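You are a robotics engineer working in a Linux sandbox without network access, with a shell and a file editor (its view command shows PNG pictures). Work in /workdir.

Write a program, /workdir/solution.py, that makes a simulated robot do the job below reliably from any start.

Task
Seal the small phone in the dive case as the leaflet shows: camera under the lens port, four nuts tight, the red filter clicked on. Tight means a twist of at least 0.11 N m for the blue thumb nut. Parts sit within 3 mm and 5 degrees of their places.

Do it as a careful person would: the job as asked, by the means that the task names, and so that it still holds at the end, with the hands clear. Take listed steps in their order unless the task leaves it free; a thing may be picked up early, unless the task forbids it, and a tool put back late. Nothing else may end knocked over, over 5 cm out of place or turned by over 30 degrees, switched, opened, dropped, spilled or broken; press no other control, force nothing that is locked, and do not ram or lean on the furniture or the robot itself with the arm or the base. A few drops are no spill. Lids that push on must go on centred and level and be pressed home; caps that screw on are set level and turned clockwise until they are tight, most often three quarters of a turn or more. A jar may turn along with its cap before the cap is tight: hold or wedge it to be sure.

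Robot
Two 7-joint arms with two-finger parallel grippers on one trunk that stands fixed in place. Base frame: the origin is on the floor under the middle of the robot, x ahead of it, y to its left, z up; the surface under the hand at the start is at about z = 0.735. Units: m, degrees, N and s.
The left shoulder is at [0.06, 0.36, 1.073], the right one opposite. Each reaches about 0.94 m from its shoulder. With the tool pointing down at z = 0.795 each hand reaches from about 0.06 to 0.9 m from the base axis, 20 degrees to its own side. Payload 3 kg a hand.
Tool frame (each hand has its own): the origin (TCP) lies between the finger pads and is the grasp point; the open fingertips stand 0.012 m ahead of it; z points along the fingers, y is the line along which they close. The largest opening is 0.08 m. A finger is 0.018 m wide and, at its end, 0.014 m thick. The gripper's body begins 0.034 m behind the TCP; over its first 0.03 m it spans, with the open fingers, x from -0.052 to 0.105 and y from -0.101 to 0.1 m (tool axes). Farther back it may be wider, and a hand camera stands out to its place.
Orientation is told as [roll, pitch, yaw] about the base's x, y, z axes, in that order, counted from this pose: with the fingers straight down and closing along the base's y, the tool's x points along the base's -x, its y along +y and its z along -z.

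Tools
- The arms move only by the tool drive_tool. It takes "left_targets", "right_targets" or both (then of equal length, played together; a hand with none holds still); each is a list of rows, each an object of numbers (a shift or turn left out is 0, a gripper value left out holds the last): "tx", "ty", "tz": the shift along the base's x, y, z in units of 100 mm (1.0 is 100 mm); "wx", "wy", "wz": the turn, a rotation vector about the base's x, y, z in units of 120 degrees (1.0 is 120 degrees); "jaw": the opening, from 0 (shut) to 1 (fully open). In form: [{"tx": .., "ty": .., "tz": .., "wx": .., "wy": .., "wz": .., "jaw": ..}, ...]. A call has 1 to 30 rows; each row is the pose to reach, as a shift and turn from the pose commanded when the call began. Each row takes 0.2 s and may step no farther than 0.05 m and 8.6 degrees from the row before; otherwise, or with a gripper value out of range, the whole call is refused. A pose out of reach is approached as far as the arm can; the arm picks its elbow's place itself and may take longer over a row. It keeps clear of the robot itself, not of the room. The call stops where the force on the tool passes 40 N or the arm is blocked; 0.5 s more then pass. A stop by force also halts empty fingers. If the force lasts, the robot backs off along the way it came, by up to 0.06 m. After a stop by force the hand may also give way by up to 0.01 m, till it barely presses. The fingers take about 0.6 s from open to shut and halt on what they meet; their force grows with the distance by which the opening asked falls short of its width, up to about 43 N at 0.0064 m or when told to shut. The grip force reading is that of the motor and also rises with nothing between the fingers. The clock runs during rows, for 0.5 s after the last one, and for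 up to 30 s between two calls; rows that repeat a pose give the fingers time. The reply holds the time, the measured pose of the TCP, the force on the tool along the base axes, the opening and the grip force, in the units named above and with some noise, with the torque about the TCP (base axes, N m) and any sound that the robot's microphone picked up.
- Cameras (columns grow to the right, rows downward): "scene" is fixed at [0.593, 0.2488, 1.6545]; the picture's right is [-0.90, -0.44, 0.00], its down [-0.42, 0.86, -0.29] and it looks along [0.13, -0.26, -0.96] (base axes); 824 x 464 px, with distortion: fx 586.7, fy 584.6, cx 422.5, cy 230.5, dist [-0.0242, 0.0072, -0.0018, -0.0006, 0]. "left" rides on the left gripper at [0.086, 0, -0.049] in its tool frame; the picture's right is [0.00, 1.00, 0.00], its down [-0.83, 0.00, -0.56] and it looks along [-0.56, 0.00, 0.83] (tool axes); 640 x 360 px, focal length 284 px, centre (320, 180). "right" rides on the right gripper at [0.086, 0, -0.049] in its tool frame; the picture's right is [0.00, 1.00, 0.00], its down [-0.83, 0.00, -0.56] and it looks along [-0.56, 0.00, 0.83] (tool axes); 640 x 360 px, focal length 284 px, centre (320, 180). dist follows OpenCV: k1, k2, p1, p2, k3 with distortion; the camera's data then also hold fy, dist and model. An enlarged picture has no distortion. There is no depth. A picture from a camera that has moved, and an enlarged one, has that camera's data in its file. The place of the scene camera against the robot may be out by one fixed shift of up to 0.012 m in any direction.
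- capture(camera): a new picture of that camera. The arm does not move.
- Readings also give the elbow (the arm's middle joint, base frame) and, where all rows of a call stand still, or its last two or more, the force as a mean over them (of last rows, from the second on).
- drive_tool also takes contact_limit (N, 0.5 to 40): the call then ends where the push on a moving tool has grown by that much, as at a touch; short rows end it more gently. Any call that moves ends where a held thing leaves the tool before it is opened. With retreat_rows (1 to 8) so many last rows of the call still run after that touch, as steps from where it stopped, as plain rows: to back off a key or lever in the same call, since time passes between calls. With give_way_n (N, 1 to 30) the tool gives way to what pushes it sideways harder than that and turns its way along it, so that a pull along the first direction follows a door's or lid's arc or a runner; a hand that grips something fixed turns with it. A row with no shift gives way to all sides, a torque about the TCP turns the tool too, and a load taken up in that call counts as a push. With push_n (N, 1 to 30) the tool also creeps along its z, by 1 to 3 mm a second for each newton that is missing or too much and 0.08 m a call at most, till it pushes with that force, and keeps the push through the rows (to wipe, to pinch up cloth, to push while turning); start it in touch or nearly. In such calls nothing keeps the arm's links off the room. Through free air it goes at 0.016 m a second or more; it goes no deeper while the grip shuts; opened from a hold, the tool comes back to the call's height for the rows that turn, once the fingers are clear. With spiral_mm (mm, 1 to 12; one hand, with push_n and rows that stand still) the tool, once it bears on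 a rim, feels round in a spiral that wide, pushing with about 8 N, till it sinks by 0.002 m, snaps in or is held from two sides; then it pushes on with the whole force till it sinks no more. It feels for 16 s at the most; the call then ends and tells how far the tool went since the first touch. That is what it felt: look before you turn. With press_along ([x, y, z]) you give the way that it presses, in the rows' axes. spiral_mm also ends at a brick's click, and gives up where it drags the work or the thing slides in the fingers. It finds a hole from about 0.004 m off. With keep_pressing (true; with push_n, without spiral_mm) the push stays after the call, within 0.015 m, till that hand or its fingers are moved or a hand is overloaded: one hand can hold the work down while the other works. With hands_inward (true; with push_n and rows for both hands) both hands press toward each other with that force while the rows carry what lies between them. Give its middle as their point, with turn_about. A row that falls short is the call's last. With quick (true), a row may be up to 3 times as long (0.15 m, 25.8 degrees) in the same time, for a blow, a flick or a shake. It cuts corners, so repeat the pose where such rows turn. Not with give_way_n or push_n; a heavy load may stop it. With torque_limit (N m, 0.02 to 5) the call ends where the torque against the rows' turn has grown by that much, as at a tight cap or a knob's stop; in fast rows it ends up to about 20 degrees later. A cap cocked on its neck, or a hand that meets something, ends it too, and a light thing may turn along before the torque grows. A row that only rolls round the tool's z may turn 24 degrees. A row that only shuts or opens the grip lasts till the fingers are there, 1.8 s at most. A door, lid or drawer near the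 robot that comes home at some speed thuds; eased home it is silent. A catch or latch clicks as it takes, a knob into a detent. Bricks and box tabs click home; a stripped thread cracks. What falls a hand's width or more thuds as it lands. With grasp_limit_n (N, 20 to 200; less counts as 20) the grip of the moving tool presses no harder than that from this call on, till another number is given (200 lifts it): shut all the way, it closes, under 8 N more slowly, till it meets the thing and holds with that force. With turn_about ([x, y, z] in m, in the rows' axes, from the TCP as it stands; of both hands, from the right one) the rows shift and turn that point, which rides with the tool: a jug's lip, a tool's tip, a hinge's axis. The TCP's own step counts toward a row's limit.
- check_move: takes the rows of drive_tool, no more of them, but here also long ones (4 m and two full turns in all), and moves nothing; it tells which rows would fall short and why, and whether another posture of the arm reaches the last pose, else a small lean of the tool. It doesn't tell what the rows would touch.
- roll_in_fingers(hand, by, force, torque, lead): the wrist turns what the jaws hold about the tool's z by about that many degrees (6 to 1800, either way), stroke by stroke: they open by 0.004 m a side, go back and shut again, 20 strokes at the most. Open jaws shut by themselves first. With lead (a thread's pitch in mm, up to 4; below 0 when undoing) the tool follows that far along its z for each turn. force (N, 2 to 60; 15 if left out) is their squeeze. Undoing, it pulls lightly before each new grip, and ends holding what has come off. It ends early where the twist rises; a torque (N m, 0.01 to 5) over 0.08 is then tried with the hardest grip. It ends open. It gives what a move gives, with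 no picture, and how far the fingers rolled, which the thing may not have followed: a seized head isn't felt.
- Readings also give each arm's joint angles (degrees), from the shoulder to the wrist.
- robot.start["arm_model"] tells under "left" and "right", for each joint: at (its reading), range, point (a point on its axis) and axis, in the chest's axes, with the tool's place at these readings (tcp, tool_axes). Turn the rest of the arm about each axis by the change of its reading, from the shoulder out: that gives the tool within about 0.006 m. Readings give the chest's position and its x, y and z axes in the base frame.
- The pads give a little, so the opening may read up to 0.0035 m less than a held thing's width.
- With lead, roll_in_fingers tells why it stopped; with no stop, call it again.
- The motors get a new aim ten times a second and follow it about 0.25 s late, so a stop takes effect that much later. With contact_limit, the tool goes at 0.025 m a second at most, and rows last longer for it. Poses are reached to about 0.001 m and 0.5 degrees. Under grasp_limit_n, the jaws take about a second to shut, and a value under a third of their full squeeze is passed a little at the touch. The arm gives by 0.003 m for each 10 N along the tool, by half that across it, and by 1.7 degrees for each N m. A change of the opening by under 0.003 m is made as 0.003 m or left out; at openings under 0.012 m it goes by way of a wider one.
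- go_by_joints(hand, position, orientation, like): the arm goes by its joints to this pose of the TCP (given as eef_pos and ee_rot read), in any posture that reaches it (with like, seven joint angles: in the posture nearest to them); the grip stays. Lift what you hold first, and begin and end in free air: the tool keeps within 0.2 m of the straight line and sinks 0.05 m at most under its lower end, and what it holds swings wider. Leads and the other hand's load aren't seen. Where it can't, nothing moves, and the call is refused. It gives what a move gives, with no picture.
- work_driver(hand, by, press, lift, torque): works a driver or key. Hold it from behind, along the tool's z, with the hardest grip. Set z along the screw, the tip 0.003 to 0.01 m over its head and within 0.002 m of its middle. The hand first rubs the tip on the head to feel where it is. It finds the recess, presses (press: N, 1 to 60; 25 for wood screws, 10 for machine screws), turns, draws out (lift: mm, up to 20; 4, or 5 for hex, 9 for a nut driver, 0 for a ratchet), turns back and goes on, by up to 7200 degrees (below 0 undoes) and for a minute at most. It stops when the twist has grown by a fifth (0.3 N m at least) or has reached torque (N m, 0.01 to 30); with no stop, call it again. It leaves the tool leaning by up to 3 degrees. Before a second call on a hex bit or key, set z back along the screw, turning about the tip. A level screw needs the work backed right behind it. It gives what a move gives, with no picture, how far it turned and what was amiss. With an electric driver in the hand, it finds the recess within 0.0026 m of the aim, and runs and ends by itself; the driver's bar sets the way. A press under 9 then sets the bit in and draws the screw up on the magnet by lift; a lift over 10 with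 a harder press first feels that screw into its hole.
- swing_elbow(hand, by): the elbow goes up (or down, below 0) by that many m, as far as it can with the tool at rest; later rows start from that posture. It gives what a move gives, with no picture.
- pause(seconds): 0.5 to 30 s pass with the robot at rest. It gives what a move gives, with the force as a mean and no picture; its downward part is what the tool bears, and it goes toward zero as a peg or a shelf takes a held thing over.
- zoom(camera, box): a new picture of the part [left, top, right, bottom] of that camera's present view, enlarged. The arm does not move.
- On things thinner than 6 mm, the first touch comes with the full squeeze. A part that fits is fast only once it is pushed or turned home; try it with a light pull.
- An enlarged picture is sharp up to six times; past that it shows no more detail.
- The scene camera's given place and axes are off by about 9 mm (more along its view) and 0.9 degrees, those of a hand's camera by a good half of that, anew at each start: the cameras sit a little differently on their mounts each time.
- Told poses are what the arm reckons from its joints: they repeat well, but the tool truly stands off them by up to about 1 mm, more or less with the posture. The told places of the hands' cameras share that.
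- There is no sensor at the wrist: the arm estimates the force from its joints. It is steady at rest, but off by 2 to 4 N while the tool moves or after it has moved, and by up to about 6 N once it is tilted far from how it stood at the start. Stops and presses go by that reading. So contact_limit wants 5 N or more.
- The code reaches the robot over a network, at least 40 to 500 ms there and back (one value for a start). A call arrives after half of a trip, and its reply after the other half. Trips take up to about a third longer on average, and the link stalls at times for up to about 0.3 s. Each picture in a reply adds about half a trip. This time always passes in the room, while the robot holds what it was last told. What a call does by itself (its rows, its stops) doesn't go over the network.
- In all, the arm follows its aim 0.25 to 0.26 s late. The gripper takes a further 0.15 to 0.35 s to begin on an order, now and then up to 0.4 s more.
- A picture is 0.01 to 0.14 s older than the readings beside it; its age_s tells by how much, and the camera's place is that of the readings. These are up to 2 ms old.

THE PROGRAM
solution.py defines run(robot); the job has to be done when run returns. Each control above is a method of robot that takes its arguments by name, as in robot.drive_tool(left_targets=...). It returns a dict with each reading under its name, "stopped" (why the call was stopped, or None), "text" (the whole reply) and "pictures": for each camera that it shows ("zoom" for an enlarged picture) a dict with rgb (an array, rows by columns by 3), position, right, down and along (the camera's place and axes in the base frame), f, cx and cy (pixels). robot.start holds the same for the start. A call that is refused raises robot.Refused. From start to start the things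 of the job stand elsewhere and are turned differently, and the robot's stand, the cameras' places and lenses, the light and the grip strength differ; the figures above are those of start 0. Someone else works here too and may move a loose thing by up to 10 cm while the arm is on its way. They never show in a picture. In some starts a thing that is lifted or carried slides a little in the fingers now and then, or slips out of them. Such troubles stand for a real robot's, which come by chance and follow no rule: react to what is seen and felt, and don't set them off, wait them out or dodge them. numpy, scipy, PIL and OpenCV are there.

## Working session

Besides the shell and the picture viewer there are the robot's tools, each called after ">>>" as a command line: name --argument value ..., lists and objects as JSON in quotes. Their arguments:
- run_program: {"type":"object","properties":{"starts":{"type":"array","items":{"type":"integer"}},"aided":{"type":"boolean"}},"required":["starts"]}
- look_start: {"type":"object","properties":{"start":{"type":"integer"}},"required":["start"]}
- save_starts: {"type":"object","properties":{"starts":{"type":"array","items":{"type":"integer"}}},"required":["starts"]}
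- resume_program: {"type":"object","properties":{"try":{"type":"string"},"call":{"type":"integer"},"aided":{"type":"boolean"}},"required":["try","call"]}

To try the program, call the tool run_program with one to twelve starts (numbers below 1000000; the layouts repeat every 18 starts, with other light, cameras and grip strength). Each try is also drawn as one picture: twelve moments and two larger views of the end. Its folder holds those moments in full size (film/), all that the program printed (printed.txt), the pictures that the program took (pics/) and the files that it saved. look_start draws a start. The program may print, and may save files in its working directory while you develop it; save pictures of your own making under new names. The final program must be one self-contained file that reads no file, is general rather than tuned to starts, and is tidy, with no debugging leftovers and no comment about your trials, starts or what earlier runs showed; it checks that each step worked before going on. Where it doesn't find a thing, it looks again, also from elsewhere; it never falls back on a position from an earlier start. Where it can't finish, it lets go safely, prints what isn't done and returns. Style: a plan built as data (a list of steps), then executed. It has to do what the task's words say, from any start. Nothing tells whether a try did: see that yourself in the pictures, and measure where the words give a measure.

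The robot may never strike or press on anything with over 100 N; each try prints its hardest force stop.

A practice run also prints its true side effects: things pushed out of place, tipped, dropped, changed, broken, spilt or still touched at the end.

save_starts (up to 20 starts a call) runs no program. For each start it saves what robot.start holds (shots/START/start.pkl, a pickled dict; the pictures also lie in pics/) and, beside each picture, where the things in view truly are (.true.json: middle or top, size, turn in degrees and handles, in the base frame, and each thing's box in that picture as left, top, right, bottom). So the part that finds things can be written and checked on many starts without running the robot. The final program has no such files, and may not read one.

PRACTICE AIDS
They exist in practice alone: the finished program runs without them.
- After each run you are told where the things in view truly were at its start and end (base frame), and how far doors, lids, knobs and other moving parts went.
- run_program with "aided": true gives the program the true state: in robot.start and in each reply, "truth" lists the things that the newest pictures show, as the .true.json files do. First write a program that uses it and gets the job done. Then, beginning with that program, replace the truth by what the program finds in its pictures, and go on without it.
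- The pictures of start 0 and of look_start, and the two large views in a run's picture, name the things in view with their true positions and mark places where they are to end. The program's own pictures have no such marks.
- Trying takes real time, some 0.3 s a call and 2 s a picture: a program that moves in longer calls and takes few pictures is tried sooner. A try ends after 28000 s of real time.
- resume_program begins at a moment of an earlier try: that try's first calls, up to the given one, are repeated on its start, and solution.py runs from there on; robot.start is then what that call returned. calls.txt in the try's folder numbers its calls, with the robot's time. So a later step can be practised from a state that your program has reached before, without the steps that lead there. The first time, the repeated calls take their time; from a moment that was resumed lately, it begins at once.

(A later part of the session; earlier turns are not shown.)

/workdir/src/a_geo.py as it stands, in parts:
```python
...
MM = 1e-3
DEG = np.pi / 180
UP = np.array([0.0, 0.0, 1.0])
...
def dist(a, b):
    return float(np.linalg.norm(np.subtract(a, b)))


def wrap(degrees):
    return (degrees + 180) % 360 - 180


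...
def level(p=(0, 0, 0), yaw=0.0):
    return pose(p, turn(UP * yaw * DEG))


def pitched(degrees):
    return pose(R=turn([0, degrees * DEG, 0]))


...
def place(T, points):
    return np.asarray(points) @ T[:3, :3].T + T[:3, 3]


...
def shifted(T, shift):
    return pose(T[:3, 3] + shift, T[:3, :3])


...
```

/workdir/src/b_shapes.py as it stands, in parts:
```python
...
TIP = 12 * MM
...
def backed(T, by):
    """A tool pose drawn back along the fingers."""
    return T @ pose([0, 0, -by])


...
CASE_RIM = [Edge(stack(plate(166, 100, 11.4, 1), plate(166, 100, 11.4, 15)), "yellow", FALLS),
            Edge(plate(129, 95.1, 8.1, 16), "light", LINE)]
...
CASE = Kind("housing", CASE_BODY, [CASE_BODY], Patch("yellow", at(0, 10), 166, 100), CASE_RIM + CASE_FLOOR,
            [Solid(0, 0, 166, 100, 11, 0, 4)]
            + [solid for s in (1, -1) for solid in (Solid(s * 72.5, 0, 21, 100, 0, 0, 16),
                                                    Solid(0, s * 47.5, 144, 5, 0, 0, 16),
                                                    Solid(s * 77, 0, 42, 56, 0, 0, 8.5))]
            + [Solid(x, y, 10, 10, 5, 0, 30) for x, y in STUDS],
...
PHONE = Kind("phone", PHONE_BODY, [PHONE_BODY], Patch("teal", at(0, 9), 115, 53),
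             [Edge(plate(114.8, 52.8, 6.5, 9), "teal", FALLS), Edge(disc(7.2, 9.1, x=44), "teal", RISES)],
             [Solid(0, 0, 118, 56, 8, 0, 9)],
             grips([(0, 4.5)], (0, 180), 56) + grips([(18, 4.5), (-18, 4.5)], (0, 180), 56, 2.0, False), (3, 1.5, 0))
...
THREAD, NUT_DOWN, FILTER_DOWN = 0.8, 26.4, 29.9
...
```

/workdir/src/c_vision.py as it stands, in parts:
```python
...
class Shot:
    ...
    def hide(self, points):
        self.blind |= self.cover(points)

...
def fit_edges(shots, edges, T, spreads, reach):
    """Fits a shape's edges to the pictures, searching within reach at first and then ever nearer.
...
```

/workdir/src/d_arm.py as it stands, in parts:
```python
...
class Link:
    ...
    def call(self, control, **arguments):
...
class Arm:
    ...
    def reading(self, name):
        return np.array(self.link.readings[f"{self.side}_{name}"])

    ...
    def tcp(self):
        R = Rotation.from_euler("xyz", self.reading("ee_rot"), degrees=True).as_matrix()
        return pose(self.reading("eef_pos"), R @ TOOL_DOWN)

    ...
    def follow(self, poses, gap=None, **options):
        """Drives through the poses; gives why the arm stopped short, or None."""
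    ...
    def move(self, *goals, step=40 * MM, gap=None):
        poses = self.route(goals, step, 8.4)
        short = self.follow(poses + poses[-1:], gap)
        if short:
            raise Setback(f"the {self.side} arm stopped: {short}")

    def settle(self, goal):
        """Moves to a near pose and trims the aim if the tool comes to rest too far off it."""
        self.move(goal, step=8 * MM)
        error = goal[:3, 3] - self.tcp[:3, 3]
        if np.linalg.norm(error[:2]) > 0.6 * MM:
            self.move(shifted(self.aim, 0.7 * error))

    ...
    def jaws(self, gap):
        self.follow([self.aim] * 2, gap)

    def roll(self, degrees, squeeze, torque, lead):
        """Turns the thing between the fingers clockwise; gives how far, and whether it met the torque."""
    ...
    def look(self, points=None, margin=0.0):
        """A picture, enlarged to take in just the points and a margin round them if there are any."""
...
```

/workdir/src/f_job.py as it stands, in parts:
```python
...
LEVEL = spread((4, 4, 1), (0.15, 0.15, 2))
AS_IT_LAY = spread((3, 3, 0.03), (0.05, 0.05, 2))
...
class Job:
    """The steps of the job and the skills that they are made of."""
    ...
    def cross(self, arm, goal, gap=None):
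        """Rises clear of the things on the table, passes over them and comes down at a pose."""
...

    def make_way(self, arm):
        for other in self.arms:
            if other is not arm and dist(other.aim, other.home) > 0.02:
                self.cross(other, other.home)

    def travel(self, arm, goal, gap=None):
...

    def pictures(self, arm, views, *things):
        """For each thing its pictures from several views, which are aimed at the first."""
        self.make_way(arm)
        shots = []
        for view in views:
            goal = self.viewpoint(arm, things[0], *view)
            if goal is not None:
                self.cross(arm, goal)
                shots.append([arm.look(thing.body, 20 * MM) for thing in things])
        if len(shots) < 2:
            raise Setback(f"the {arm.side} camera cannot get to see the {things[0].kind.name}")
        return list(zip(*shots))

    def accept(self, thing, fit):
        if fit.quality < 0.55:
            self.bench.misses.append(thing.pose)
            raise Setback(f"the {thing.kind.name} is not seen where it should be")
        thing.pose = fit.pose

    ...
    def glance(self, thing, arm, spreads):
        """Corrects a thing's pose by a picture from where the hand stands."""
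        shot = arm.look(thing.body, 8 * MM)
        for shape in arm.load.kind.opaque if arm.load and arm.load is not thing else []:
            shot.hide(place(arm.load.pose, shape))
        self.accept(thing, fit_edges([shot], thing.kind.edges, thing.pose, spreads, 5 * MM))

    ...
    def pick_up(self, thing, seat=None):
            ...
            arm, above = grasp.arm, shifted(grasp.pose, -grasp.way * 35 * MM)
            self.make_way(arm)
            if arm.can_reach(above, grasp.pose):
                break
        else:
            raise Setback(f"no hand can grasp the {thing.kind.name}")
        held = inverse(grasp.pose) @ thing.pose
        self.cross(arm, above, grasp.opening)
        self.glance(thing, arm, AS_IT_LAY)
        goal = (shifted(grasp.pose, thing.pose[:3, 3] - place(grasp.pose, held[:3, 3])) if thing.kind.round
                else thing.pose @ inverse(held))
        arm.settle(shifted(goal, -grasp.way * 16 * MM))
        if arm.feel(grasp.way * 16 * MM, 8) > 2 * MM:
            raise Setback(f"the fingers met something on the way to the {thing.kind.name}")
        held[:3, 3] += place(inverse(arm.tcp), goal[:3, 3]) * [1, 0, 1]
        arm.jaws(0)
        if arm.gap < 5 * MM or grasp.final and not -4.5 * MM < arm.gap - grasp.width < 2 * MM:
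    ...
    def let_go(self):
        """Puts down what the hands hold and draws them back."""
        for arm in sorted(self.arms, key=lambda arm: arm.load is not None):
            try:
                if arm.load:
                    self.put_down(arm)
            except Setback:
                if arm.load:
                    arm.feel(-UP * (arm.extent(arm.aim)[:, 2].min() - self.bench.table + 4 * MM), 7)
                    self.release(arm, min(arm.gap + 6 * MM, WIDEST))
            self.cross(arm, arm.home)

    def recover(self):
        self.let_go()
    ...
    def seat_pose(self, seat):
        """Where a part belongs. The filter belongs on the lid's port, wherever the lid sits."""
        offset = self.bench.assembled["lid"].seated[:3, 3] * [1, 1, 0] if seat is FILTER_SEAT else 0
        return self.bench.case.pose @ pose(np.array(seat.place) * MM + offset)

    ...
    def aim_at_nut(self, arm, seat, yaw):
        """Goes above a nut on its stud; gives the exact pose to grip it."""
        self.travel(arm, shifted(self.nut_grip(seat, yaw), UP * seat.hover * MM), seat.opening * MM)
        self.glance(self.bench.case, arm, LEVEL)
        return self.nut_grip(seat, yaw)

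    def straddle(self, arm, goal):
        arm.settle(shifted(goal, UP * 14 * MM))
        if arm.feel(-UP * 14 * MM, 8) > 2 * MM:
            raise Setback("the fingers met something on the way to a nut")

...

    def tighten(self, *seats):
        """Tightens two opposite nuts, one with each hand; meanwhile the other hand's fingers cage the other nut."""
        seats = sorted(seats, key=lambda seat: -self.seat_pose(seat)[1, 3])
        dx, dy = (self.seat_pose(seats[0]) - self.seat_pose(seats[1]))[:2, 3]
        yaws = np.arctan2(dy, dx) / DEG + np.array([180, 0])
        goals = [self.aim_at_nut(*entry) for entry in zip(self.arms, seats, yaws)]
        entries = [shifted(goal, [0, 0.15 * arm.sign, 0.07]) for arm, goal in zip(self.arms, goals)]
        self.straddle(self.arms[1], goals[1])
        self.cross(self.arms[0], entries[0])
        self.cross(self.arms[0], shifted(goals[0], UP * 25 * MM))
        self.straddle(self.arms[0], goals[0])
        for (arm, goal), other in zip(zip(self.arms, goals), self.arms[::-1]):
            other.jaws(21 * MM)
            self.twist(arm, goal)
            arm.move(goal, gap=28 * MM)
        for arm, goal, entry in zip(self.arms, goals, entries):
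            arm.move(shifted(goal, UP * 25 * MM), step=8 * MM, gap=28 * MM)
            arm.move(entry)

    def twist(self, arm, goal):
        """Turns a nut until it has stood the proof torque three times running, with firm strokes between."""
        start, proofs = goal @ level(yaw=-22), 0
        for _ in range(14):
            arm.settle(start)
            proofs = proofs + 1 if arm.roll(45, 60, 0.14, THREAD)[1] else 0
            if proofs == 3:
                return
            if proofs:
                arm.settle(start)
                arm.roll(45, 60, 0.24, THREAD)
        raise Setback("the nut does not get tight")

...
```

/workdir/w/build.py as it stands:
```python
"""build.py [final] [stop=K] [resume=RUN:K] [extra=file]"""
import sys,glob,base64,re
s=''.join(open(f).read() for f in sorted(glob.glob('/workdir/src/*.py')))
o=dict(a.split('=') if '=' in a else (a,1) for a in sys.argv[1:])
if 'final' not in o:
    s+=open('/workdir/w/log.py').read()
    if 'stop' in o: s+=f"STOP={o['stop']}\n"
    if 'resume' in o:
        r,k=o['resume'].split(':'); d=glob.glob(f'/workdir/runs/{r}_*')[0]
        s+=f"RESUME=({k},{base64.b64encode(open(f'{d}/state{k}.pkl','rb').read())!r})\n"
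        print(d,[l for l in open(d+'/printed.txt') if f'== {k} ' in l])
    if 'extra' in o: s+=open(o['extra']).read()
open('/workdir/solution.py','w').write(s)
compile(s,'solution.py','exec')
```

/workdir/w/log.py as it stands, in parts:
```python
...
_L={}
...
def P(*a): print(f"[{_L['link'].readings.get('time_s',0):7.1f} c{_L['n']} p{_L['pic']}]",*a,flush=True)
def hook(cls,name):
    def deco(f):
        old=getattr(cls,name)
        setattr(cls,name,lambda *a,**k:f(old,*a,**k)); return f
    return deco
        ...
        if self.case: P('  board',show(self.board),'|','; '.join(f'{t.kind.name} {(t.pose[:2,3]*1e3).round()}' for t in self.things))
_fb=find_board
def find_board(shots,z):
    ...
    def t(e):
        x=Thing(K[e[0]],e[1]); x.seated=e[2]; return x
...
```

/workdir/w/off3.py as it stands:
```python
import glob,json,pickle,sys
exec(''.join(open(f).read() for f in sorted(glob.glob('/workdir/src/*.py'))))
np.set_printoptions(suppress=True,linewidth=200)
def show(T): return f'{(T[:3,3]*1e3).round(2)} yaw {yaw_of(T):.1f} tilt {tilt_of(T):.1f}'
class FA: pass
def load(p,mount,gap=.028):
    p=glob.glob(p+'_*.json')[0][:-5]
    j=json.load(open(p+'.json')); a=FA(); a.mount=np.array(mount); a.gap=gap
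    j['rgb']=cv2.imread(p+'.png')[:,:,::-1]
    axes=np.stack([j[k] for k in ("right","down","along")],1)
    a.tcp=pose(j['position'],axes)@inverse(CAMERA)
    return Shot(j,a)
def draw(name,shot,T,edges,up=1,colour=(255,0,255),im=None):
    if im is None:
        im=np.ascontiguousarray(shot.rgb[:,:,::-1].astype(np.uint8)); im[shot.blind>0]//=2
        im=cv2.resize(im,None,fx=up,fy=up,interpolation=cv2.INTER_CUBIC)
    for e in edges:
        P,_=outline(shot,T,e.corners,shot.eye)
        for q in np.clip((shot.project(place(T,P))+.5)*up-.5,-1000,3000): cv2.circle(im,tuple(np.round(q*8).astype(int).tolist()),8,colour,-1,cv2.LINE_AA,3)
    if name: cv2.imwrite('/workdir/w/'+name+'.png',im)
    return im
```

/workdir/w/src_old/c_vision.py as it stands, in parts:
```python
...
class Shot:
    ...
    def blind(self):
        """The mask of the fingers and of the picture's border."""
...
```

```bash
cd /workdir; cut -c1-1500 runs/023_start1/printed.txt; cut -c1-200 runs/022_start0/printed.txt | awk '/== 3/{f=1} /== 4/{f=0} f'
```

```text
{'left': {'at': [15.86, -9.6, 5.16, 130.16, 1.02, 59.43, 20.4], 'range': [[-164.0, 164.0], [-99.0, 99.0], [-164.0, 164.0], [6.0, 174.0], [-164.0, 164.0], [-33.0, 179.0], [-209.0, 119.0]], 'point': [[0.06, 0.36, 0.0], [0.06, 0.36, 0.0], [0.0093, 0.3744, 0.3116], [0.0852, 0.3451, 0.3253], [0.4338, 0.2137, 0.2008], [0.4338, 0.2137, 0.2008], [0.5162, 0.183, 0.0937]], 'axis': [[0.0, 0.0, -1.0], [0.2732, 0.9619, 0.0], [0.1603, -0.0455, -0.986], [0.3574, 0.9338, 0.015], [-0.8066, 0.3005, 0.5091], [0.3489, 0.9371, -0.0004], [0.0007, 0.0001, 1.0]], 'slides': [False, False, False, False, False, False, False], 'tcp': [0.5161, 0.183, -0.0063], 'tool_axes': [[-1.0, 0.0003, 0.0007], [0.0003, 1.0, -0.0001], [-0.0007, -0.0001, -1.0]]}, 'right': {'at':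 [5.23, -3.0, 2.78, 126.72, 0.18, 56.31, 7.93], 'range': [[-164.0, 164.0], [-99.0, 99.0], [-164.0, 164.0], [6.0, 174.0], [-164.0, 164.0], [-33.0, 179.0], [-209.0, 119.0]], 'point': [[0.06, -0.36, 0.0], [0.06, -0.36, 0.0], [0.0435, -0.3615, 0.3156], [0.1251, -0.35, 0.3199], [0.4868, -0.2995, 0.1753], [0.4868, -0.2995, 0.1753], [0.5739, -0.2874, 0.0683]], 'axis': [[0.0, 0.0, 1.0], [-0.0912, 0.9958, 0.0], [-0.0521, -0.0048, 0.9986], [-0.1393, 0.9903, -0.0025], [0.8239, 0.1145, -0.5551], [-0.1376, 0.9905, 0.0001], [-0.0005, 0.0, -1.0]], 'slides': [False, False, False, False, False, False, False], 'tcp': [0.5739, -0.2874, -0.0317], 'tool_axes': [[-1.0, 0.0004, 0.0005], [0.0004, 1.0, 0.0], [-0.0005, 0.0, -1.0]]}}
[   19.1 c14 p6]   board q 0.83
[   19.1 c14 p6]   board [739.8 -41.8 735. ] yaw 0.5 tilt 0.0 | housing [756. -44.]; phone [763.  64.]; lid [ 746. -242.]; nut [611.  19.]; nut [692. 166.]; nut [802. 214.]; nut [883.  57.]; filter [642. 217.]
[   19.1 c14 p6] left q [  7.  -36.7  -6.8 156.2  -4.6  60.7   3.8] elbow [-0.0611  0.385   1.3751]
[   19.1 c14 p6] right q [ 15.4  -8.2  15.2 124.1  12.3  81.5  26.4] elbow [ 0.087  -0.3299  1.397 ]
[   27.0 c17 p6] left q [25.1 48.8  4.5 77.8  6.1 43.3 37.3] elbow [0.3219 0.23   1.2191]
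[   29.8 c19 p6] left q [24.5 48.7  6.5 86.4 -9.4 25.5  5.5] elbow [0.321  0.231  1.2199]
[   32.6 c21 p6] left q [ 28.7  55.4   6.5  71.9 -24.3  42.5 -24.6] elbow [0.3239 0.2051 1.185 ]
[   34.5 c23 p6] left q [  7.8  49.3  23.4  79.8  -7.9  44.3 -47.9] elbow [0.3421 0.289  1.2221]
[   37.4 c25 p6] left q [ 30.8  50.7   6.4  79.6 -42.   41.1 -52.7] elbow [0.3101 0.2011 1.2103]
[   40.3 c27 p6] left q [   9.2   54.7   29.    73.9  -31.2   46.5 -120.6] elbow [0.349  0.2719 1.197 ]
[   41.4 c28 p6]    swing_elbow ['left hand out of reach, approached as far as the arm can: row 1']
[   41.4 c28 p6] swung left q [  13.3   53.    22.9   74.3  -24.6   45.  -123.4] elbow [0.3428 0.2602 1.202 ] [0.1 0.  0.3] time_s: 41.4
left_eef_pos: [0.7438, -0.0279, 0.8729]
left_ee_rot: [8.7, 8.5, -164.4]
left_ft_force: [-0.1, 0.4, 1.8]
left_moment: [-0.08, 0.05, 0.01]
left_finger_gap: 0.0152
left_grip_force: 0.1
left_joint angles: [13.3, 53.0, 22.9, 74.3, -24.6, 45.0, -123.4]
left_elbow: [0.3428, 0.2602, 1.202]
left
[   52.0 c32 p6] right q [17.4 46.   6.8 80.8  3.  48.9 40. ] elbow [ 0.3279 -0.2661  1.234 ]
[   54.8 c34 p6] right q [ 16.2  42.4   8.4  98.4 -13.2  20.    8.5] elbow [ 0.3191 -0.272   1.2511]
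[   57.5 c36 p6] right q [ 20.2  51.8  10.4  76.8 -25.7  47.7 -24.8] elbow [ 0.335  -0.2429  1.2039]
[   59.4 c38 p6] right q [ -2.8  42.6  26.4  92.9  -8.9  38.7 -47. ] elbow [ 0.33   -0.3361  1.2552]
[   62.4 c40 p6] right q [ 21.2  52.2  14.   74.3 -38.5  56.8 -61.2] elbow [ 0.3311 -0.233   1.203 ]
[   65.3 c42 p6] right q [   1.3   52.6   31.5   76.7  -30.7   52.9 -120.7] elbow [ 0.3528 -0.3101  1.2089]
[   66.8 c43 p6]    swing_elbow ['right hand out of reach, approached as far as the arm can: row 1']
[   66.8 c43 p6] swung right q [  15.    48.1   11.9   77.8  -11.2   49.2 -129.9] elbow [ 0.3348 -0.2692  1.2241] [0.  0.1 0.5] 
[   82.3 c48 p6]    swing_elbow ['left hand out of reach, approached as far as the arm can: row 1']
[   83.3 c49 p6]    swing_elbow ['right hand out of reach, approached as far as the arm can: row 1']
[   83.3 c49 p6] 0.46 27.5 0 0 wrist out 0.0 left hand would fall short: row 25, 26,  (row 25: the arm would meet the other arm; short by 0.01 m and 0.0 degrees; no clear postu
[   87.2 c52 p6]    swing_elbow ['left hand out of reach, approached as far as the arm can: row 1']
[   88.2 c53 p6]    swing_elbow ['right hand out of reach, approached as far as the arm can: row 1']
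[   88.2 c53 p6] 0.46 27.5 20 0 wrist out 0.068 every row is in reach h
[   92.6 c56 p6]    swing_elbow ['left hand out of reach, approached as far as the arm can: row 1']
[   93.6 c57 p6]    swing_elbow ['right hand out of reach, approached as far as the arm can: row 1']
[   93.6 c57 p6] 0.46 27.5 0 20 wrist out 0.0 every row is in reach h
[  113.5 c63 p6]    swing_elbow ['left hand out of reach, approached as far as the arm can: row 1']
[  114.5 c64 p6]    swing_elbow ['right hand out of reach, approached as far as the arm can: row 1']
[  114.5 c64 p6] 0.46 -27.5 0 0 wrist out 0.0 left hand would fall short: row 13, 14,  (row 13: the arm would meet the other arm; short by 0.009 m and 0.0 degrees; no clear post
[  119.4 c67 p6]    swing_elbow ['left hand out of reach, approached as far as the arm can: row 1']
[  120.4 c68 p6]    swing_elbow ['right hand out of reach, approached as far as the arm can: row 1']
[  120.4 c68 p6] 0.46 -27.5 20 0 wrist out 0.068 left hand would fall short: row 20, 21,  (row 20: the arm would meet the other arm; short by 0.01 m and 0.0 degrees; no clear postu
[  126.8 c71 p6]    swing_elbow ['left hand out of reach, approached as far as the arm can: row 1']
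[  127.8 c72 p6]    swing_elbow ['right hand out of reach, approached as far as the arm can: row 1']
[  127.8 c72 p6] 0.46 -27.5 0 20 wrist out 0.0 left hand would fall short: row 20, 21,  (row 20: the arm would meet the other arm; short by 0.011 m and 0.0 degrees; no clear post
[  130.8 c73 p6]    drive_tool ['left hand out of reach, approached as far as the arm can: row 2 (row 2: joint 4 at its end (1 is at the shoulder); short by 0.009 ']
Traceback (most recent call last):
  File "solution.py", line 1327, in run
    L.move(shifted(L.aim,[0,.1,.1]),L.home); R.move(R.home)
    ~~~~~~^^^^^^^^^^^^^^^^^^^^^^^^^^^^^^^^^
  File "solution.py", line 618, in move
    raise Setback(f"the {self.side} arm stopped: {short}")
<run_path>.Setback: the left arm stopped: out of reach
[   95.0 c66 p24] == 3 bring the housing within reach of both hands  (real 45 s, table 734.6)
[  106.7 c73 p26]   fit housing q 0.84 [748.9   0.5 739.3] yaw -3.4 tilt 0.6 | d [ 0.1  0.5 -1.7] 
[  121.7 c81 p28]   fit housing q 0.81 [748.8  -0.2 740.9] yaw -3.0 tilt 0.3 | d [-0.2 -0.7  1.5] 
[  130.6 c85 p29]   fit housing q 0.17 [749.2  -1.7 740.8] yaw -3.6 tilt 0.1 | d [ 0.4 -1.6 -0. ] 
Setback at 'bring the housing within reach of both hands': the housing is not seen where it should be
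[  156.9 c100 p35]   board q 0.78
[  156.9 c100 p35]   board [733.   -0.4 734.6] yaw -3.0 tilt 0.0 | housing [749.  -0.]; phone [698. 119.]; lid [ 685. -149.]; nut [666. 267.]; nut [693. 228.]; nut [863. 107.]; nut [613. 236.]; filter
[  171.2 c108 p37]   fit housing q 0.82 [749.2   0.3 739.5] yaw -3.5 tilt 0.6 | d [ 0.4  0.5 -1.4] 
[  187.4 c116 p39]   fit housing q 0.90 [748.8  -0.1 741.1] yaw -3.0 tilt 0.4 | d [-0.4 -0.4  1.6] 
[  196.6 c120 p40]   fit housing q 0.18 [749.2  -1.5 741. ] yaw -3.5 tilt 0.1 | d [ 0.4 -1.4 -0.1] 
Setback at 'bring the housing within reach of both hands': the housing is not seen where it should be
[  222.7 c135 p46]   board q 0.81
[  222.7 c135 p46]   board [732.9  -0.7 734.6] yaw -3.0 tilt 0.0 | housing [749.  -0.]; phone [698. 119.]; lid [ 686. -149.]; nut [666. 267.]; nut [694. 228.]; nut [614. 236.]; nut [863. 107.]; filter
[  232.9 c141 p48]   fit housing q 0.80 [749.6   0.2 739.7] yaw -3.4 tilt 0.6 | d [ 0.7  0.2 -1.3] 
[  243.9 c147 p49]    check: left hand would fall short: row 4, 5 (row 4: joint 1 at its end (1 is at the shoulder); short by 0.002 m and 7.0 degrees; another posture of the arm reaches the last pose)
[  243.9 c148 p49]    check: left hand would fall short: row 4, 5 (row 4: joint 1 at its end (1 is at the shoulder); short by 0.002 m and 5.0 degrees; another posture of the arm reaches the last pose)
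[  249.5 c151 p50]   fit housing q 0.85 [748.3  -0.1 740.2] yaw -3.1 tilt 0.4 | d [-1.2 -0.3  0.5] 
[  258.6 c155 p51]   fit housing q 0.63 [749.4  -1.7 740. ] yaw -3.5 tilt 0.4 | d [ 1.1 -1.6 -0.2] 
[  265.0 c158 p51]    feel right 16.0 short 0.0 F [-1.7  1.   2.8] gap 0.0332
[  268.4 c160 p51]   grasp housing right cost 5.1 final False lean 8 yaw 87 stretch 0.623 open 33 gap 20.4 grip 43.0 held [  2.8 -72.5  23.5] 8
[  279.3 c165 p51]    feel right 24.0 short 4.2 F [-1.6 -0.5 -0.5] gap 0.0204
[  282.9 c167 p51]   put housing [463.3  13.6 734.6] yaw -0.2 tilt 0.0 lean 8
[  295.5 c175 p53]   fit housing q 0.96 [462.   15.3 734.5] yaw -0.1 tilt 0.4 | d [-1.2  1.7 -0.1] 
```

```bash
cd /workdir; cat > w/picmap.py <<'E'
import sys,glob
d=glob.glob(f'/workdir/runs/{sys.argv[1]}')[0]
f=sorted((x for x in glob.glob(d+'/pics/*.png') if not x.split('/')[-1].startswith('000')),key=lambda x:int(x.split('/')[-1].split('_')[0]))
print(len(f),*[f[int(k)-1] for k in sys.argv[2:]])
E
python w/picmap.py 022_start0 29 51 173 174; cut -c1-160 runs/022_start0/printed.txt | grep "fit housing" | awk '{print $2,$3,$4,$5,$6,$7,$8}' | tr '\n' ';' | sed 's/fit housing//g' | cut -c1-2500
```

```text
194 /workdir/runs/022_start0/pics/103_zoom.png /workdir/runs/022_start0/pics/184_zoom.png /workdir/runs/022_start0/pics/740_zoom.png /workdir/runs/022_start0/pics/744_zoom.png
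42.1 c32 p12]  q 0.73;70.9 c52 p18]  q 0.88;106.7 c73 p26]  q 0.84;121.7 c81 p28]  q 0.81;130.6 c85 p29]  q 0.17;171.2 c108 p37]  q 0.82;187.4 c116 p39]  q 0.90;196.6 c120 p40]  q 0.18;232.9 c141 p48]  q 0.80;249.5 c151 p50]  q 0.85;258.6 c155 p51]  q 0.63;295.5 c175 p53]  q 0.96;318.0 c193 p59]  q 0.90;348.0 c213 p65]  q 0.85;387.5 c235 p70]  q 0.70;406.8 c248 p74]  q 0.86;441.6 c268 p79]  q 0.73;459.6 c280 p83]  q 0.64;493.5 c300 p88]  q 0.90;510.3 c312 p92]  q 0.82;513.0 c314 p93]  q 0.87;577.4 c322 p94]  q 0.88;633.6 c329 p95]  q 0.88;694.8 c341 p99]  q 0.77;722.4 c359 p104]  q 0.86;742.6 c372 p108]  q 0.86;753.2 c376 p109]  q 0.79;819.5 c384 p110]  q 0.83;875.9 c391 p111]  q 0.82;938.0 c403 p115]  q 0.69;975.8 c424 p120]  q 0.77;996.5 c437 p124]  q 0.86;999.5 c439 p125]  q 0.72;1057.0 c447 p126]  q 0.72;1114.3 c455 p127]  q 0.71;1175.9 c468 p131]  q 0.84;1258.1 c517 p139]  q 0.75;1278.5 c531 p143]  q 0.78;1289.3 c535 p144]  q 0.63;1344.4 c542 p145]  q 0.62;1401.3 c550 p146]  q 0.61;1464.1 c562 p150]  q 0.60;1474.6 c566 p151]  q 0.66;1484.6 c570 p152]  q 0.70;1677.0 c611 p153]  q 0.78;1686.9 c615 p154]  q 0.65;1741.4 c643 p162]  q 0.82;1743.6 c645 p163]  q 0.76;1753.6 c649 p164]  q 0.62;1808.8 c678 p172]  q 0.81;1811.0 c680 p173]  q 0.75;1821.1 c684 p174]  q 0.63;1875.4 c713 p182]  q 0.83;1877.8 c715 p183]  q 0.76;1887.5 c719 p184]  q 0.62;1943.7 c749 p192]  q 0.82;1946.0 c751 p193]  q 0.75;1955.8 c755 p194]  q 0.63;
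```

```bash
cd /workdir; cat > w/t6.py <<'E'
exec(open('/workdir/w/off3.py').read())
d='/workdir/runs/022_start0/'
ims=[]
for n,k,arm,gap,T,E,sp in ((103,3,1,.033,level([.7488,-.0002,.7409],-3),CASE.edges,AS_IT_LAY),(740,16,0,.028,level([.4615,.0156,.7358],-3.2),CASE_RIM,LEVEL),(744,16,1,.028,level([.4614,.0151,.7357],-3.2),CASE_RIM,LEVEL)):
    m=pickle.load(open(d+f'state{k}.pkl','rb'))['mount']; print(np.r_[m[arm][:3]*1e3,m[arm][3:]/DEG].round(2))
    s=load(d+f'pics/{n}',m[arm],gap); f=fit_edges([s],E,T,sp,5*MM); print(show(f.pose),f.quality)
    im=draw(None,s,T,E,2,(0,255,0)); ims.append(draw(None,s,f.pose,E,2,im=im))
cv2.imwrite('/workdir/w/v.png',np.vstack(ims))
E
python w/t6.py
```

```text
[-0.38 -0.1  -4.33  0.1   0.17  0.5 ]
[749.2   -1.73 740.86] yaw -3.6 tilt 0.1 0.1111111111111111
[ 5.33 -4.44  9.29  0.15  0.15  0.29]
[461.44  15.14 735.72] yaw -3.2 tilt 0.2 0.7469879518072289
[-1.05 -1.05 -5.14 -0.27  0.3   1.23]
[464.67  17.43 734.9 ] yaw -4.3 tilt 0.6 0.6341463414634146
```

View /workdir/w/v.png

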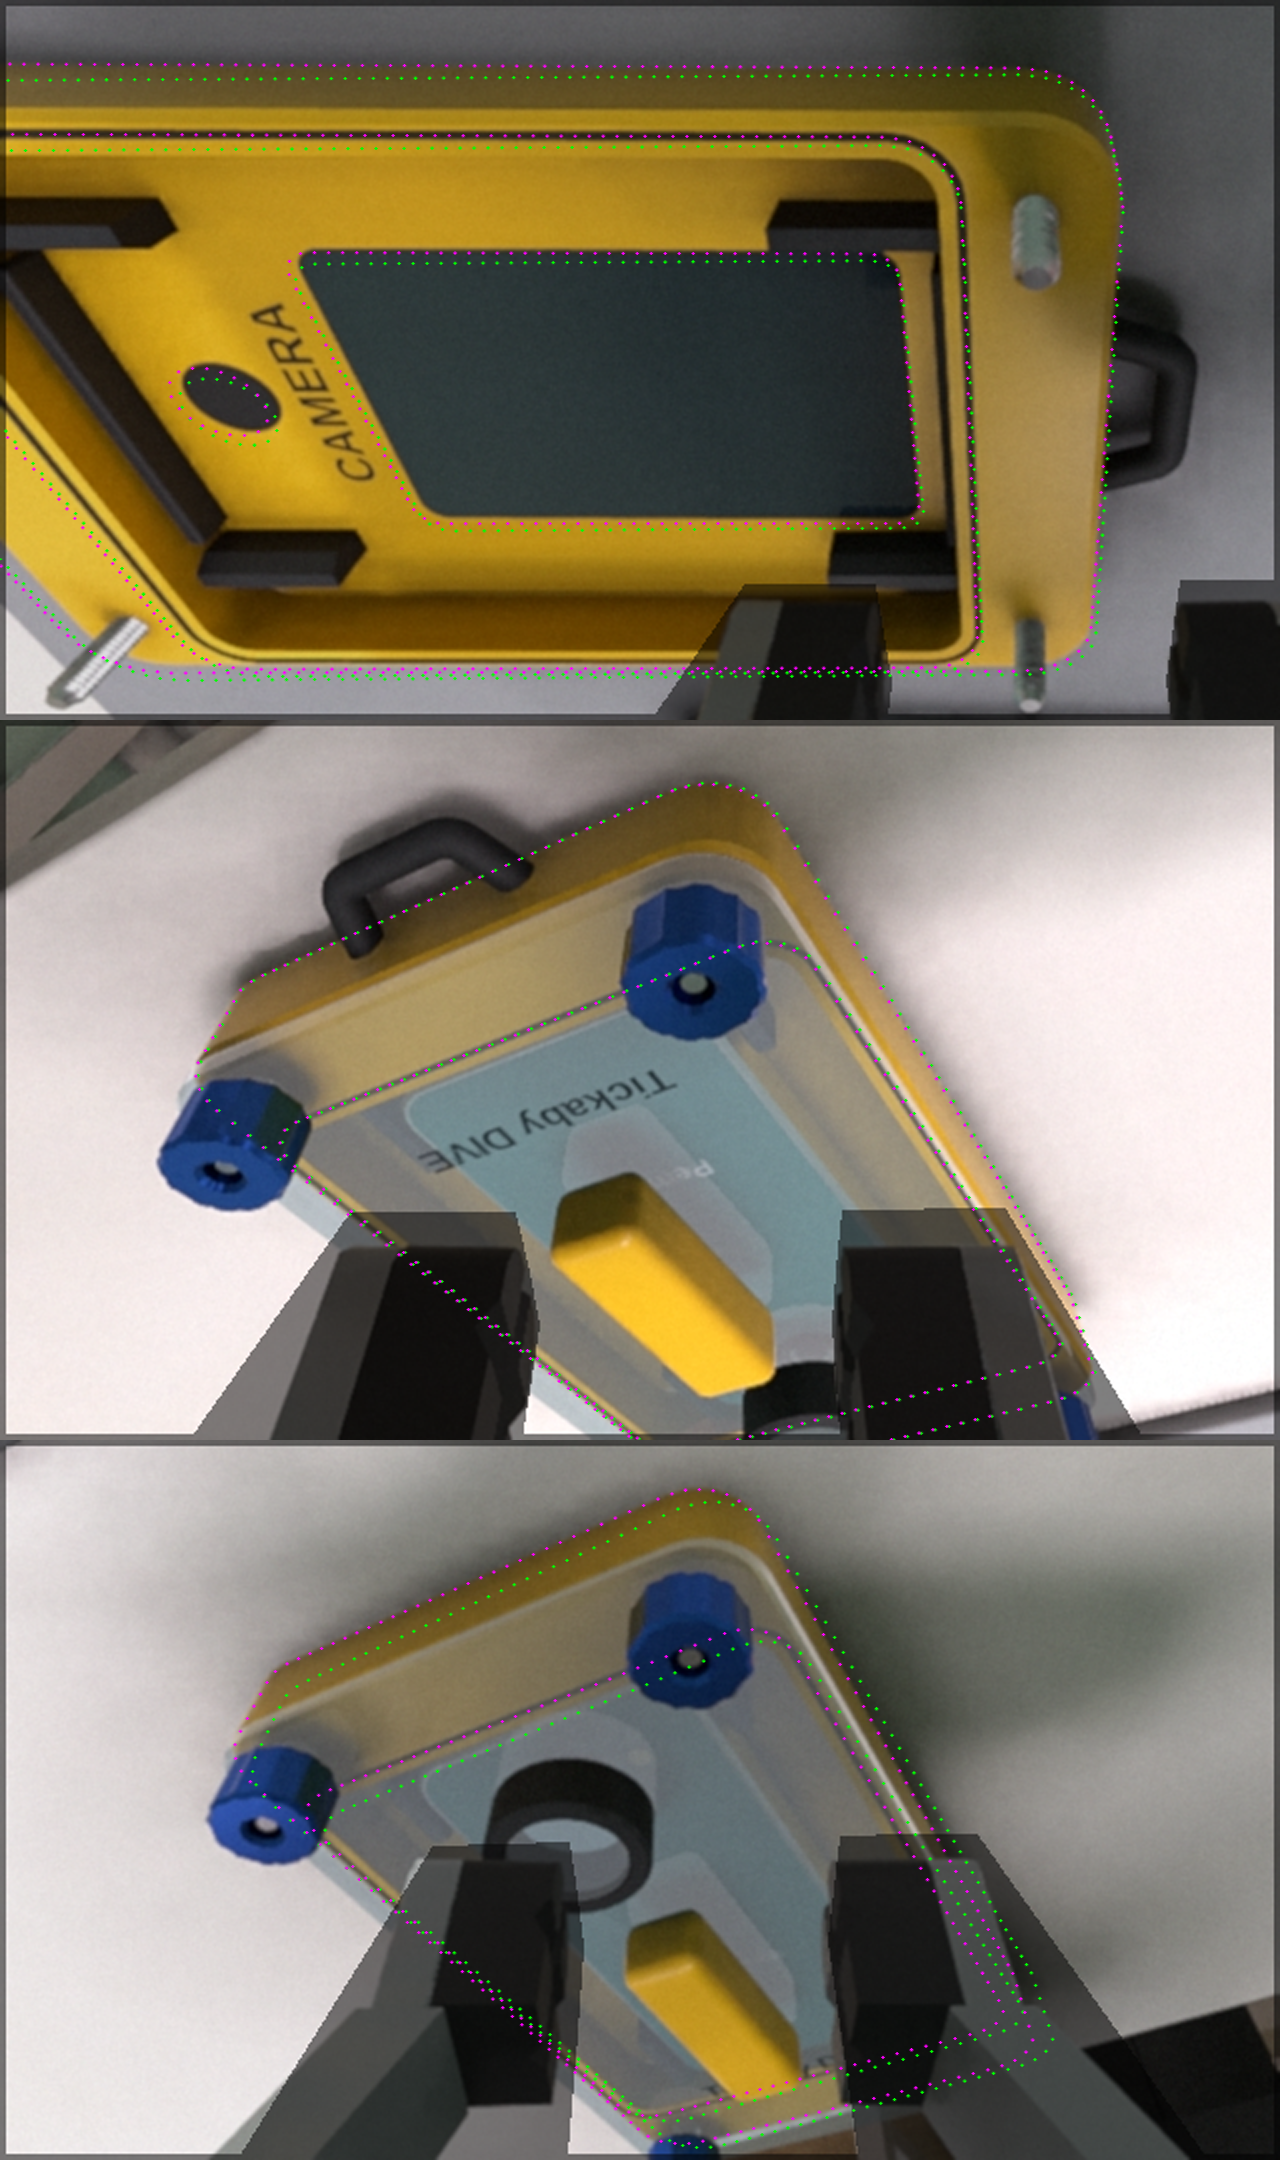

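```bash
cd /workdir; cat > w/ed.py <<'E'
def sub(f,a,b):
    s=open(f).read(); assert s.count(a)==1,(f,a,s.count(a)); open(f,'w').write(s.replace(a,b))
G='src/a_geo.py';J='src/f_job.py';B='src/e_bench.py';S='src/b_shapes.py';V='src/c_vision.py';A='src/d_arm.py';LOG='w/log.py'
E
python - <<'E'
exec(open('w/ed.py').read())
sub(A,'''    def settle(self, goal):''','''    def untwist(self):
        """Turns the elbow back over the arm, from where it strays as the arm works. Needs free air."""
        joints = self.reading("joint angles")
        if abs(joints[2]) > 8:
            like = [wrap(joints[0] + joints[2]), joints[1] * np.sign(90 - abs(joints[2])), 0, *joints[3:]]
            self.link.call("go_by_joints", hand=self.side, position=self.reading("eef_pos").tolist(),
                           orientation=self.reading("ee_rot").tolist(), like=np.array(like).tolist())
            self.aim = self.tcp

    def settle(self, goal):''')
sub(J,'''            if other is not arm and dist(other.aim, other.home) > 0.02:
                self.cross(other, other.home)
''','''            if other is not arm and dist(other.aim, other.home) > 0.03:
                self.go_home(other)
''')
sub(J,'''    def make_way(self, arm):''','''    def go_home(self, arm):
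        self.cross(arm, arm.home)
        arm.untwist()

    def make_way(self, arm):''')
sub(J,'''            self.cross(arm, arm.home)

    def recover''','''            self.go_home(arm)

    def recover''')
sub(J,'shots.append([arm.look(thing.body, 20 * MM) for thing in things])','shots.append([self.look(arm, thing, 20 * MM) for thing in things])')
sub(J,'''    def pictures(self, arm, views, *things):''','''    def look(self, arm, thing, margin):
        """A picture of a thing, in which what may stand before it is masked."""
        shot = arm.look(thing.body, margin)
        for other in self.bench.things:
            on_top = thing is self.bench.case and other.seated is not None and other.kind is not PHONE
            if on_top or other is arm.load and other is not thing:
                for shape in other.kind.opaque:
                    shot.hide(place(other.pose, shape))
        return shot

    def pictures(self, arm, views, *things):''')
sub(J,'''        shot = arm.look(thing.body, 8 * MM)
        for shape in arm.load.kind.opaque if arm.load and arm.load is not thing else []:
            shot.hide(place(arm.load.pose, shape))
''','''        shot = self.look(arm, thing, 8 * MM)
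''')
sub(J,'fit.quality < 0.55','fit.quality < 0.5')
sub(J,'self.glance(thing, arm, AS_IT_LAY)','self.glance(thing, arm, AS_IT_LAY if thing.kind.round else LEVEL)')
a=open(J).read(); i=a.index('    def tighten('); j=a.index('    def twist(')
a=a[:i]+'''    def tighten(self, *seats):
        """Tightens two opposite nuts, one with each hand. Meanwhile the other hand leans out of the
        way and cages the other nut between its fingers, so that the housing cannot turn along."""
        seats = sorted(seats, key=lambda seat: -self.seat_pose(seat)[1, 3])
        dx, dy = (self.seat_pose(seats[0]) - self.seat_pose(seats[1]))[:2, 3]
        yaws = np.arctan2(dy, dx) / DEG + np.array([180, 0])
        goals = [self.aim_at_nut(*entry) for entry in zip(self.arms, seats, yaws)]
        cages = [shifted(backed(backed(goal, -TIP) @ pitched(-22), TIP), UP * 3.4 * MM) for goal in goals]
        doors = [shifted(cage, [0, 0.13 * arm.sign, 0.06]) for arm, cage in zip(self.arms, cages)]
        for arm, cage, door in list(zip(self.arms, cages, doors))[::-1]:
            if arm is self.arms[0]:
                self.cross(arm, door)
            self.cross(arm, shifted(cage, UP * 25 * MM))
            self.straddle(arm, cage)
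        for arm, other, goal, cage in zip(self.arms, self.arms[::-1], goals, cages):
            other.jaws(21 * MM)
            arm.move(goal, step=4 * MM, gap=28 * MM)
            self.twist(arm, goal)
            arm.move(goal, cage, step=4 * MM, gap=28 * MM)
        for arm, cage, door in zip(self.arms, cages, doors):
            arm.move(shifted(cage, UP * 25 * MM), step=8 * MM, gap=28 * MM)
            arm.move(door)

'''+a[j:]
open(J,'w').write(a)
sub(LOG,'_fb=find_board','''@hook(Arm,'untwist')
def _(old,self):
    q=self.reading('joint angles'); a=self.tcp; old(self)
    if abs(q[2])>8: P('   untwist',self.side,q,'->',self.reading('joint angles'),round(dist(a[:3,3],self.tcp[:3,3])*1e3,1))
@hook(Job,'cross')
def _(old,self,arm,goal,gap=None):
    old(self,arm,goal,gap); q=arm.reading('joint angles')
    if abs(q[2])>45: P('   twisted',arm.side,q,arm.reading('elbow'))
import zlib
_FITS=[]
@hook(Shot,'__init__')
def _(old,self,picture,arm):
    old(self,picture,arm); self.n=_L['pic']
def _rec(f):
    def g(shots,*a):
        _L['depth']=_L.get('depth',0)+1
        try: r=f(shots,*a)
        finally: _L['depth']-=1
        if not _L['depth']:
            b=[x.name if isinstance(x,Kind) else [tuple(e) for e in x] if isinstance(x,list) else x for x in a]
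            pickle.dump((f.__name__,_L['n'],[(s.n,s.mount,zlib.compress(s.blind.tobytes())) for s in shots],b,tuple(r)),open('fits.pkl','ab'))
        return r
    return g
fit_edges=_rec(fit_edges); find_part=_rec(find_part)
_fb=find_board''')
E
cat > w/x2.py <<'E'

def tr(arm,tag):
    r=arm.link.call('capture',camera=arm.side); t=r['truth']; t=t['things'] if isinstance(t,dict) else t
    p=arm.tcp[:3,3]; n=min((x for x in t if 'nut' in x['name']),key=lambda x:dist(x['centre'],p)); h=[x for x in t if x['name']=='dive housing']
    P('  TRUTH',tag,'nut',n['yaw'],'housing',h[0]['yaw'] if h else None,'off',((np.array(n['centre'])-p)*1e3).round(1))
def stroke(arm,goal,N,deg=40):
    start=goal@level(yaw=-22); arm.settle(start)
    arm.follow([arm.aim]*2,0,grasp_limit_n=N); M=[arm.reading('moment')[2]]
    for k in range(deg//8):
        arm.follow([arm.aim@level(yaw=8)]*3); M.append(arm.reading('moment')[2])
    P('  stroke',N,'grip',arm.reading('grip_force'),'M',np.array(M),'F',arm.reading('ft_force')); arm.jaws(26*MM); tr(arm,f'stroke {N}')
CNT=[0]
def twist(self,arm,goal):
    CNT[0]+=1; tr(arm,'before'); start=goal@level(yaw=-22)
    def proof(t):
        arm.settle(start); arm.roll(45,60,t,THREAD); tr(arm,f'roll {t}')
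    if CNT[0] in (1,4):
        proof(.14); proof(.24); proof(.14); proof(.24); stroke(arm,goal,25); stroke(arm,goal,200)
    else:
        stroke(arm,goal,20); stroke(arm,goal,25); proof(.14); stroke(arm,goal,25); proof(.14); proof(.24)
Job.twist=twist
E
python w/build.py resume=022_start0:15 stop=17 extra=w/x2.py
```

```text
Traceback (most recent call last):
  File "/workdir/w/build.py", line 9, in <module>
    r,k=o['resume'].split(':'); d=glob.glob(f'/workdir/runs/{r}_*')[0]
                                  ~~~~~~~~~~~~~~~~~~~~~~~~~~~~~~~~~^^^
IndexError: list index out of range
```

>>> resume_program --try "022_start0" --call 562 --aided true

```text
start 0: the program crashed; ended at 1490 s after 14 calls; force stops 0; side effects: none; picture: runs/024_start0/film.png
truly, at the start (base frame, m): dive housing middle [0.741, 0.0, 0.756], turned -93.0 degrees; small teal phone middle [0.696, 0.119, 0.745], turned 85.0 degrees; clear housing lid middle [0.71, -0.15, 0.75], turned -92.0 degrees; blue thumb nut middle [0.664, 0.269, 0.745], turned 28.0 degrees; blue thumb nut middle [0.691, 0.229, 0.746], turned 174.0 degrees; blue thumb nut middle [0.611, 0.237, 0.746], turned -15.0 degrees; blue thumb nut middle [0.862, 0.109, 0.746], turned 175.0 degrees; red lens filter middle [0.617, -0.009, 0.747], turned -2.0 degrees; dive case board middle [0.734, 0.0, 0.738], turned -93.0 degrees
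truly, at the end (base frame, m): dive housing middle [0.455, 0.017, 0.75], turned -93.0 degrees; small teal phone middle [0.462, 0.016, 0.743], turned -93.0 degrees; clear housing lid middle [0.463, 0.015, 0.76], turned -93.0 degrees; blue thumb nut middle [0.392, 0.058, 0.761], turned -83.0 degrees; blue thumb nut middle [0.388, -0.018, 0.761], turned -145.0 degrees; blue thumb nut middle [0.538, 0.051, 0.761], turned -173.0 degrees; blue thumb nut middle [0.534, -0.025, 0.761], turned -59.0 degrees; red lens filter middle [0.617, -0.009, 0.747], turned -2.0 degrees
{'left': {'at': [4.45, -4.33, 5.18, 127.06, 0.47, 57.22, 9.4], 'range': [[-164.0, 164.0], [-99.0, 99.0], [-164.0, 164.0], [6.0, 174.0], [-164.0, 164.0], [-33.0, 179.0], [-209.0, 119.0]], 'point': [[0.06, 0.36, 0.0], [0.06, 0.36, 0.0], [0.0362, 0.3619, 0.3151], [0.1173, 0.3481, 0.3213], [0.4799, 0.2876, 0.183], [0.4799, 0.2876, 0.183], [0.5668, 0.2733, 0.076]], 'axis': [[0.0, 0.0, -1.0], [0.0776, 0.997, 0.0], [0.0753, -0.0059, -0.9971], [0.1671, 0.9859, 0.0068], [-0.8299, 0.1369, 0.5409], [0.1626, 0.9867, -0.0001], [-0.0006, 0.0002, 1.0]], 'slides': [False, False, False, False, False, False, False], 'tcp': [0.5668, 0.2732, -0.024], 'tool_axes': [[-1.0, -0.0006, -0.0006], [-0.0006, 1.0, -0.0002], [0.0006, -0.0002, -1.0]]}, 'right': {'at': [11.76, -7.99, 5.92, 128.83, 1.23, 59.12, 17.28], 'range': [[-164.0, 164.0], [-99.0, 99.0], [-164.0, 164.0], [6.0, 174.0], [-164.0, 164.0], [-33.0, 179.0], [-209.0, 119.0]], 'point': [[0.06, -0.36, 0.0], [0.06, -0.36, 0.0], [0.017, -0.3689, 0.3129], [0.0948, -0.3441, 0.3243], [0.4498, -0.2332, 0.1981], [0.4498, -0.2332, 0.1981], [0.5339, -0.2071, 0.0911]], 'axis': [[0.0, 0.0, 1.0], [-0.2038, 0.979, 0.0], [-0.136, -0.0283, 0.9903], [-0.3026, 0.953, -0.0143], [0.8202, 0.2527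, -0.5132], [-0.2921, 0.9564, 0.0041], [-0.0012, 0.0039, -1.0]], 'slides': [False, False, False, False, False, False, False], 'tcp': [0.5338, -0.2067, -0.0089], 'tool_axes': [[-1.0, 0.0052, 0.0012], [0.0052, 1.0, 0.0039], [-0.0012, 0.0039, -1.0]]}}
[ 1488.9 c14 p6]   board q 0.53
Traceback (most recent call last):
  File "solution.py", line 1308, in run
    job.survey(); P(el(L)); P(el(R))
    ~~~~~~~~~~^^
  File "solution.py", line 852, in survey
    self.bench.note(shots)
    ~~~~~~~~~~~~~~~^^^^^^^
  File "solution.py", line 1233, in <lambda>
    setattr(cls,name,lambda *a,**k:f(old,*a,**k)); return f
                                   ~^^^^^^^^^^^^
  File "solution.py", line 1269, in _
    try: old(self,shots)
         ~~~^^^^^^^^^^^^
  File "solution.py", line 740, in note
    self.spot_case(shots)
    ~~~~~~~~~~~~~~^^^^^^^
  File "solution.py", line 725, in spot_case
    raise Setback("the housing is not to be seen")
<run_path>.Setback: the housing is not to be seen
```

```bash
cd /workdir; cut -c1-200 runs/024*/printed.txt
```

```text
{'left': {'at': [4.45, -4.33, 5.18, 127.06, 0.47, 57.22, 9.4], 'range': [[-164.0, 164.0], [-99.0, 99.0], [-164.0, 164.0], [6.0, 174.0], [-164.0, 164.0], [-33.0, 179.0], [-209.0, 119.0]], 'point': [[0.
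[ 1488.9 c14 p6]   board q 0.53
Traceback (most recent call last):
  File "solution.py", line 1308, in run
    job.survey(); P(el(L)); P(el(R))
    ~~~~~~~~~~^^
  File "solution.py", line 852, in survey
    self.bench.note(shots)
    ~~~~~~~~~~~~~~~^^^^^^^
  File "solution.py", line 1233, in <lambda>
    setattr(cls,name,lambda *a,**k:f(old,*a,**k)); return f
                                   ~^^^^^^^^^^^^
  File "solution.py", line 1269, in _
    try: old(self,shots)
         ~~~^^^^^^^^^^^^
  File "solution.py", line 740, in note
    self.spot_case(shots)
    ~~~~~~~~~~~~~~^^^^^^^
  File "solution.py", line 725, in spot_case
    raise Setback("the housing is not to be seen")
<run_path>.Setback: the housing is not to be seen
```

```bash
cd /workdir; sed -i "s#runs/{r}_\*#runs/{r}*#" w/build.py; python w/build.py resume=022_start0:15 stop=17 extra=w/x2.py
```

```text
/workdir/runs/022_start0 ['[ 1464.1 c562 p150] == 15 tighten nuts 1 and 2  (real 631 s, table 734.4)\n']
```

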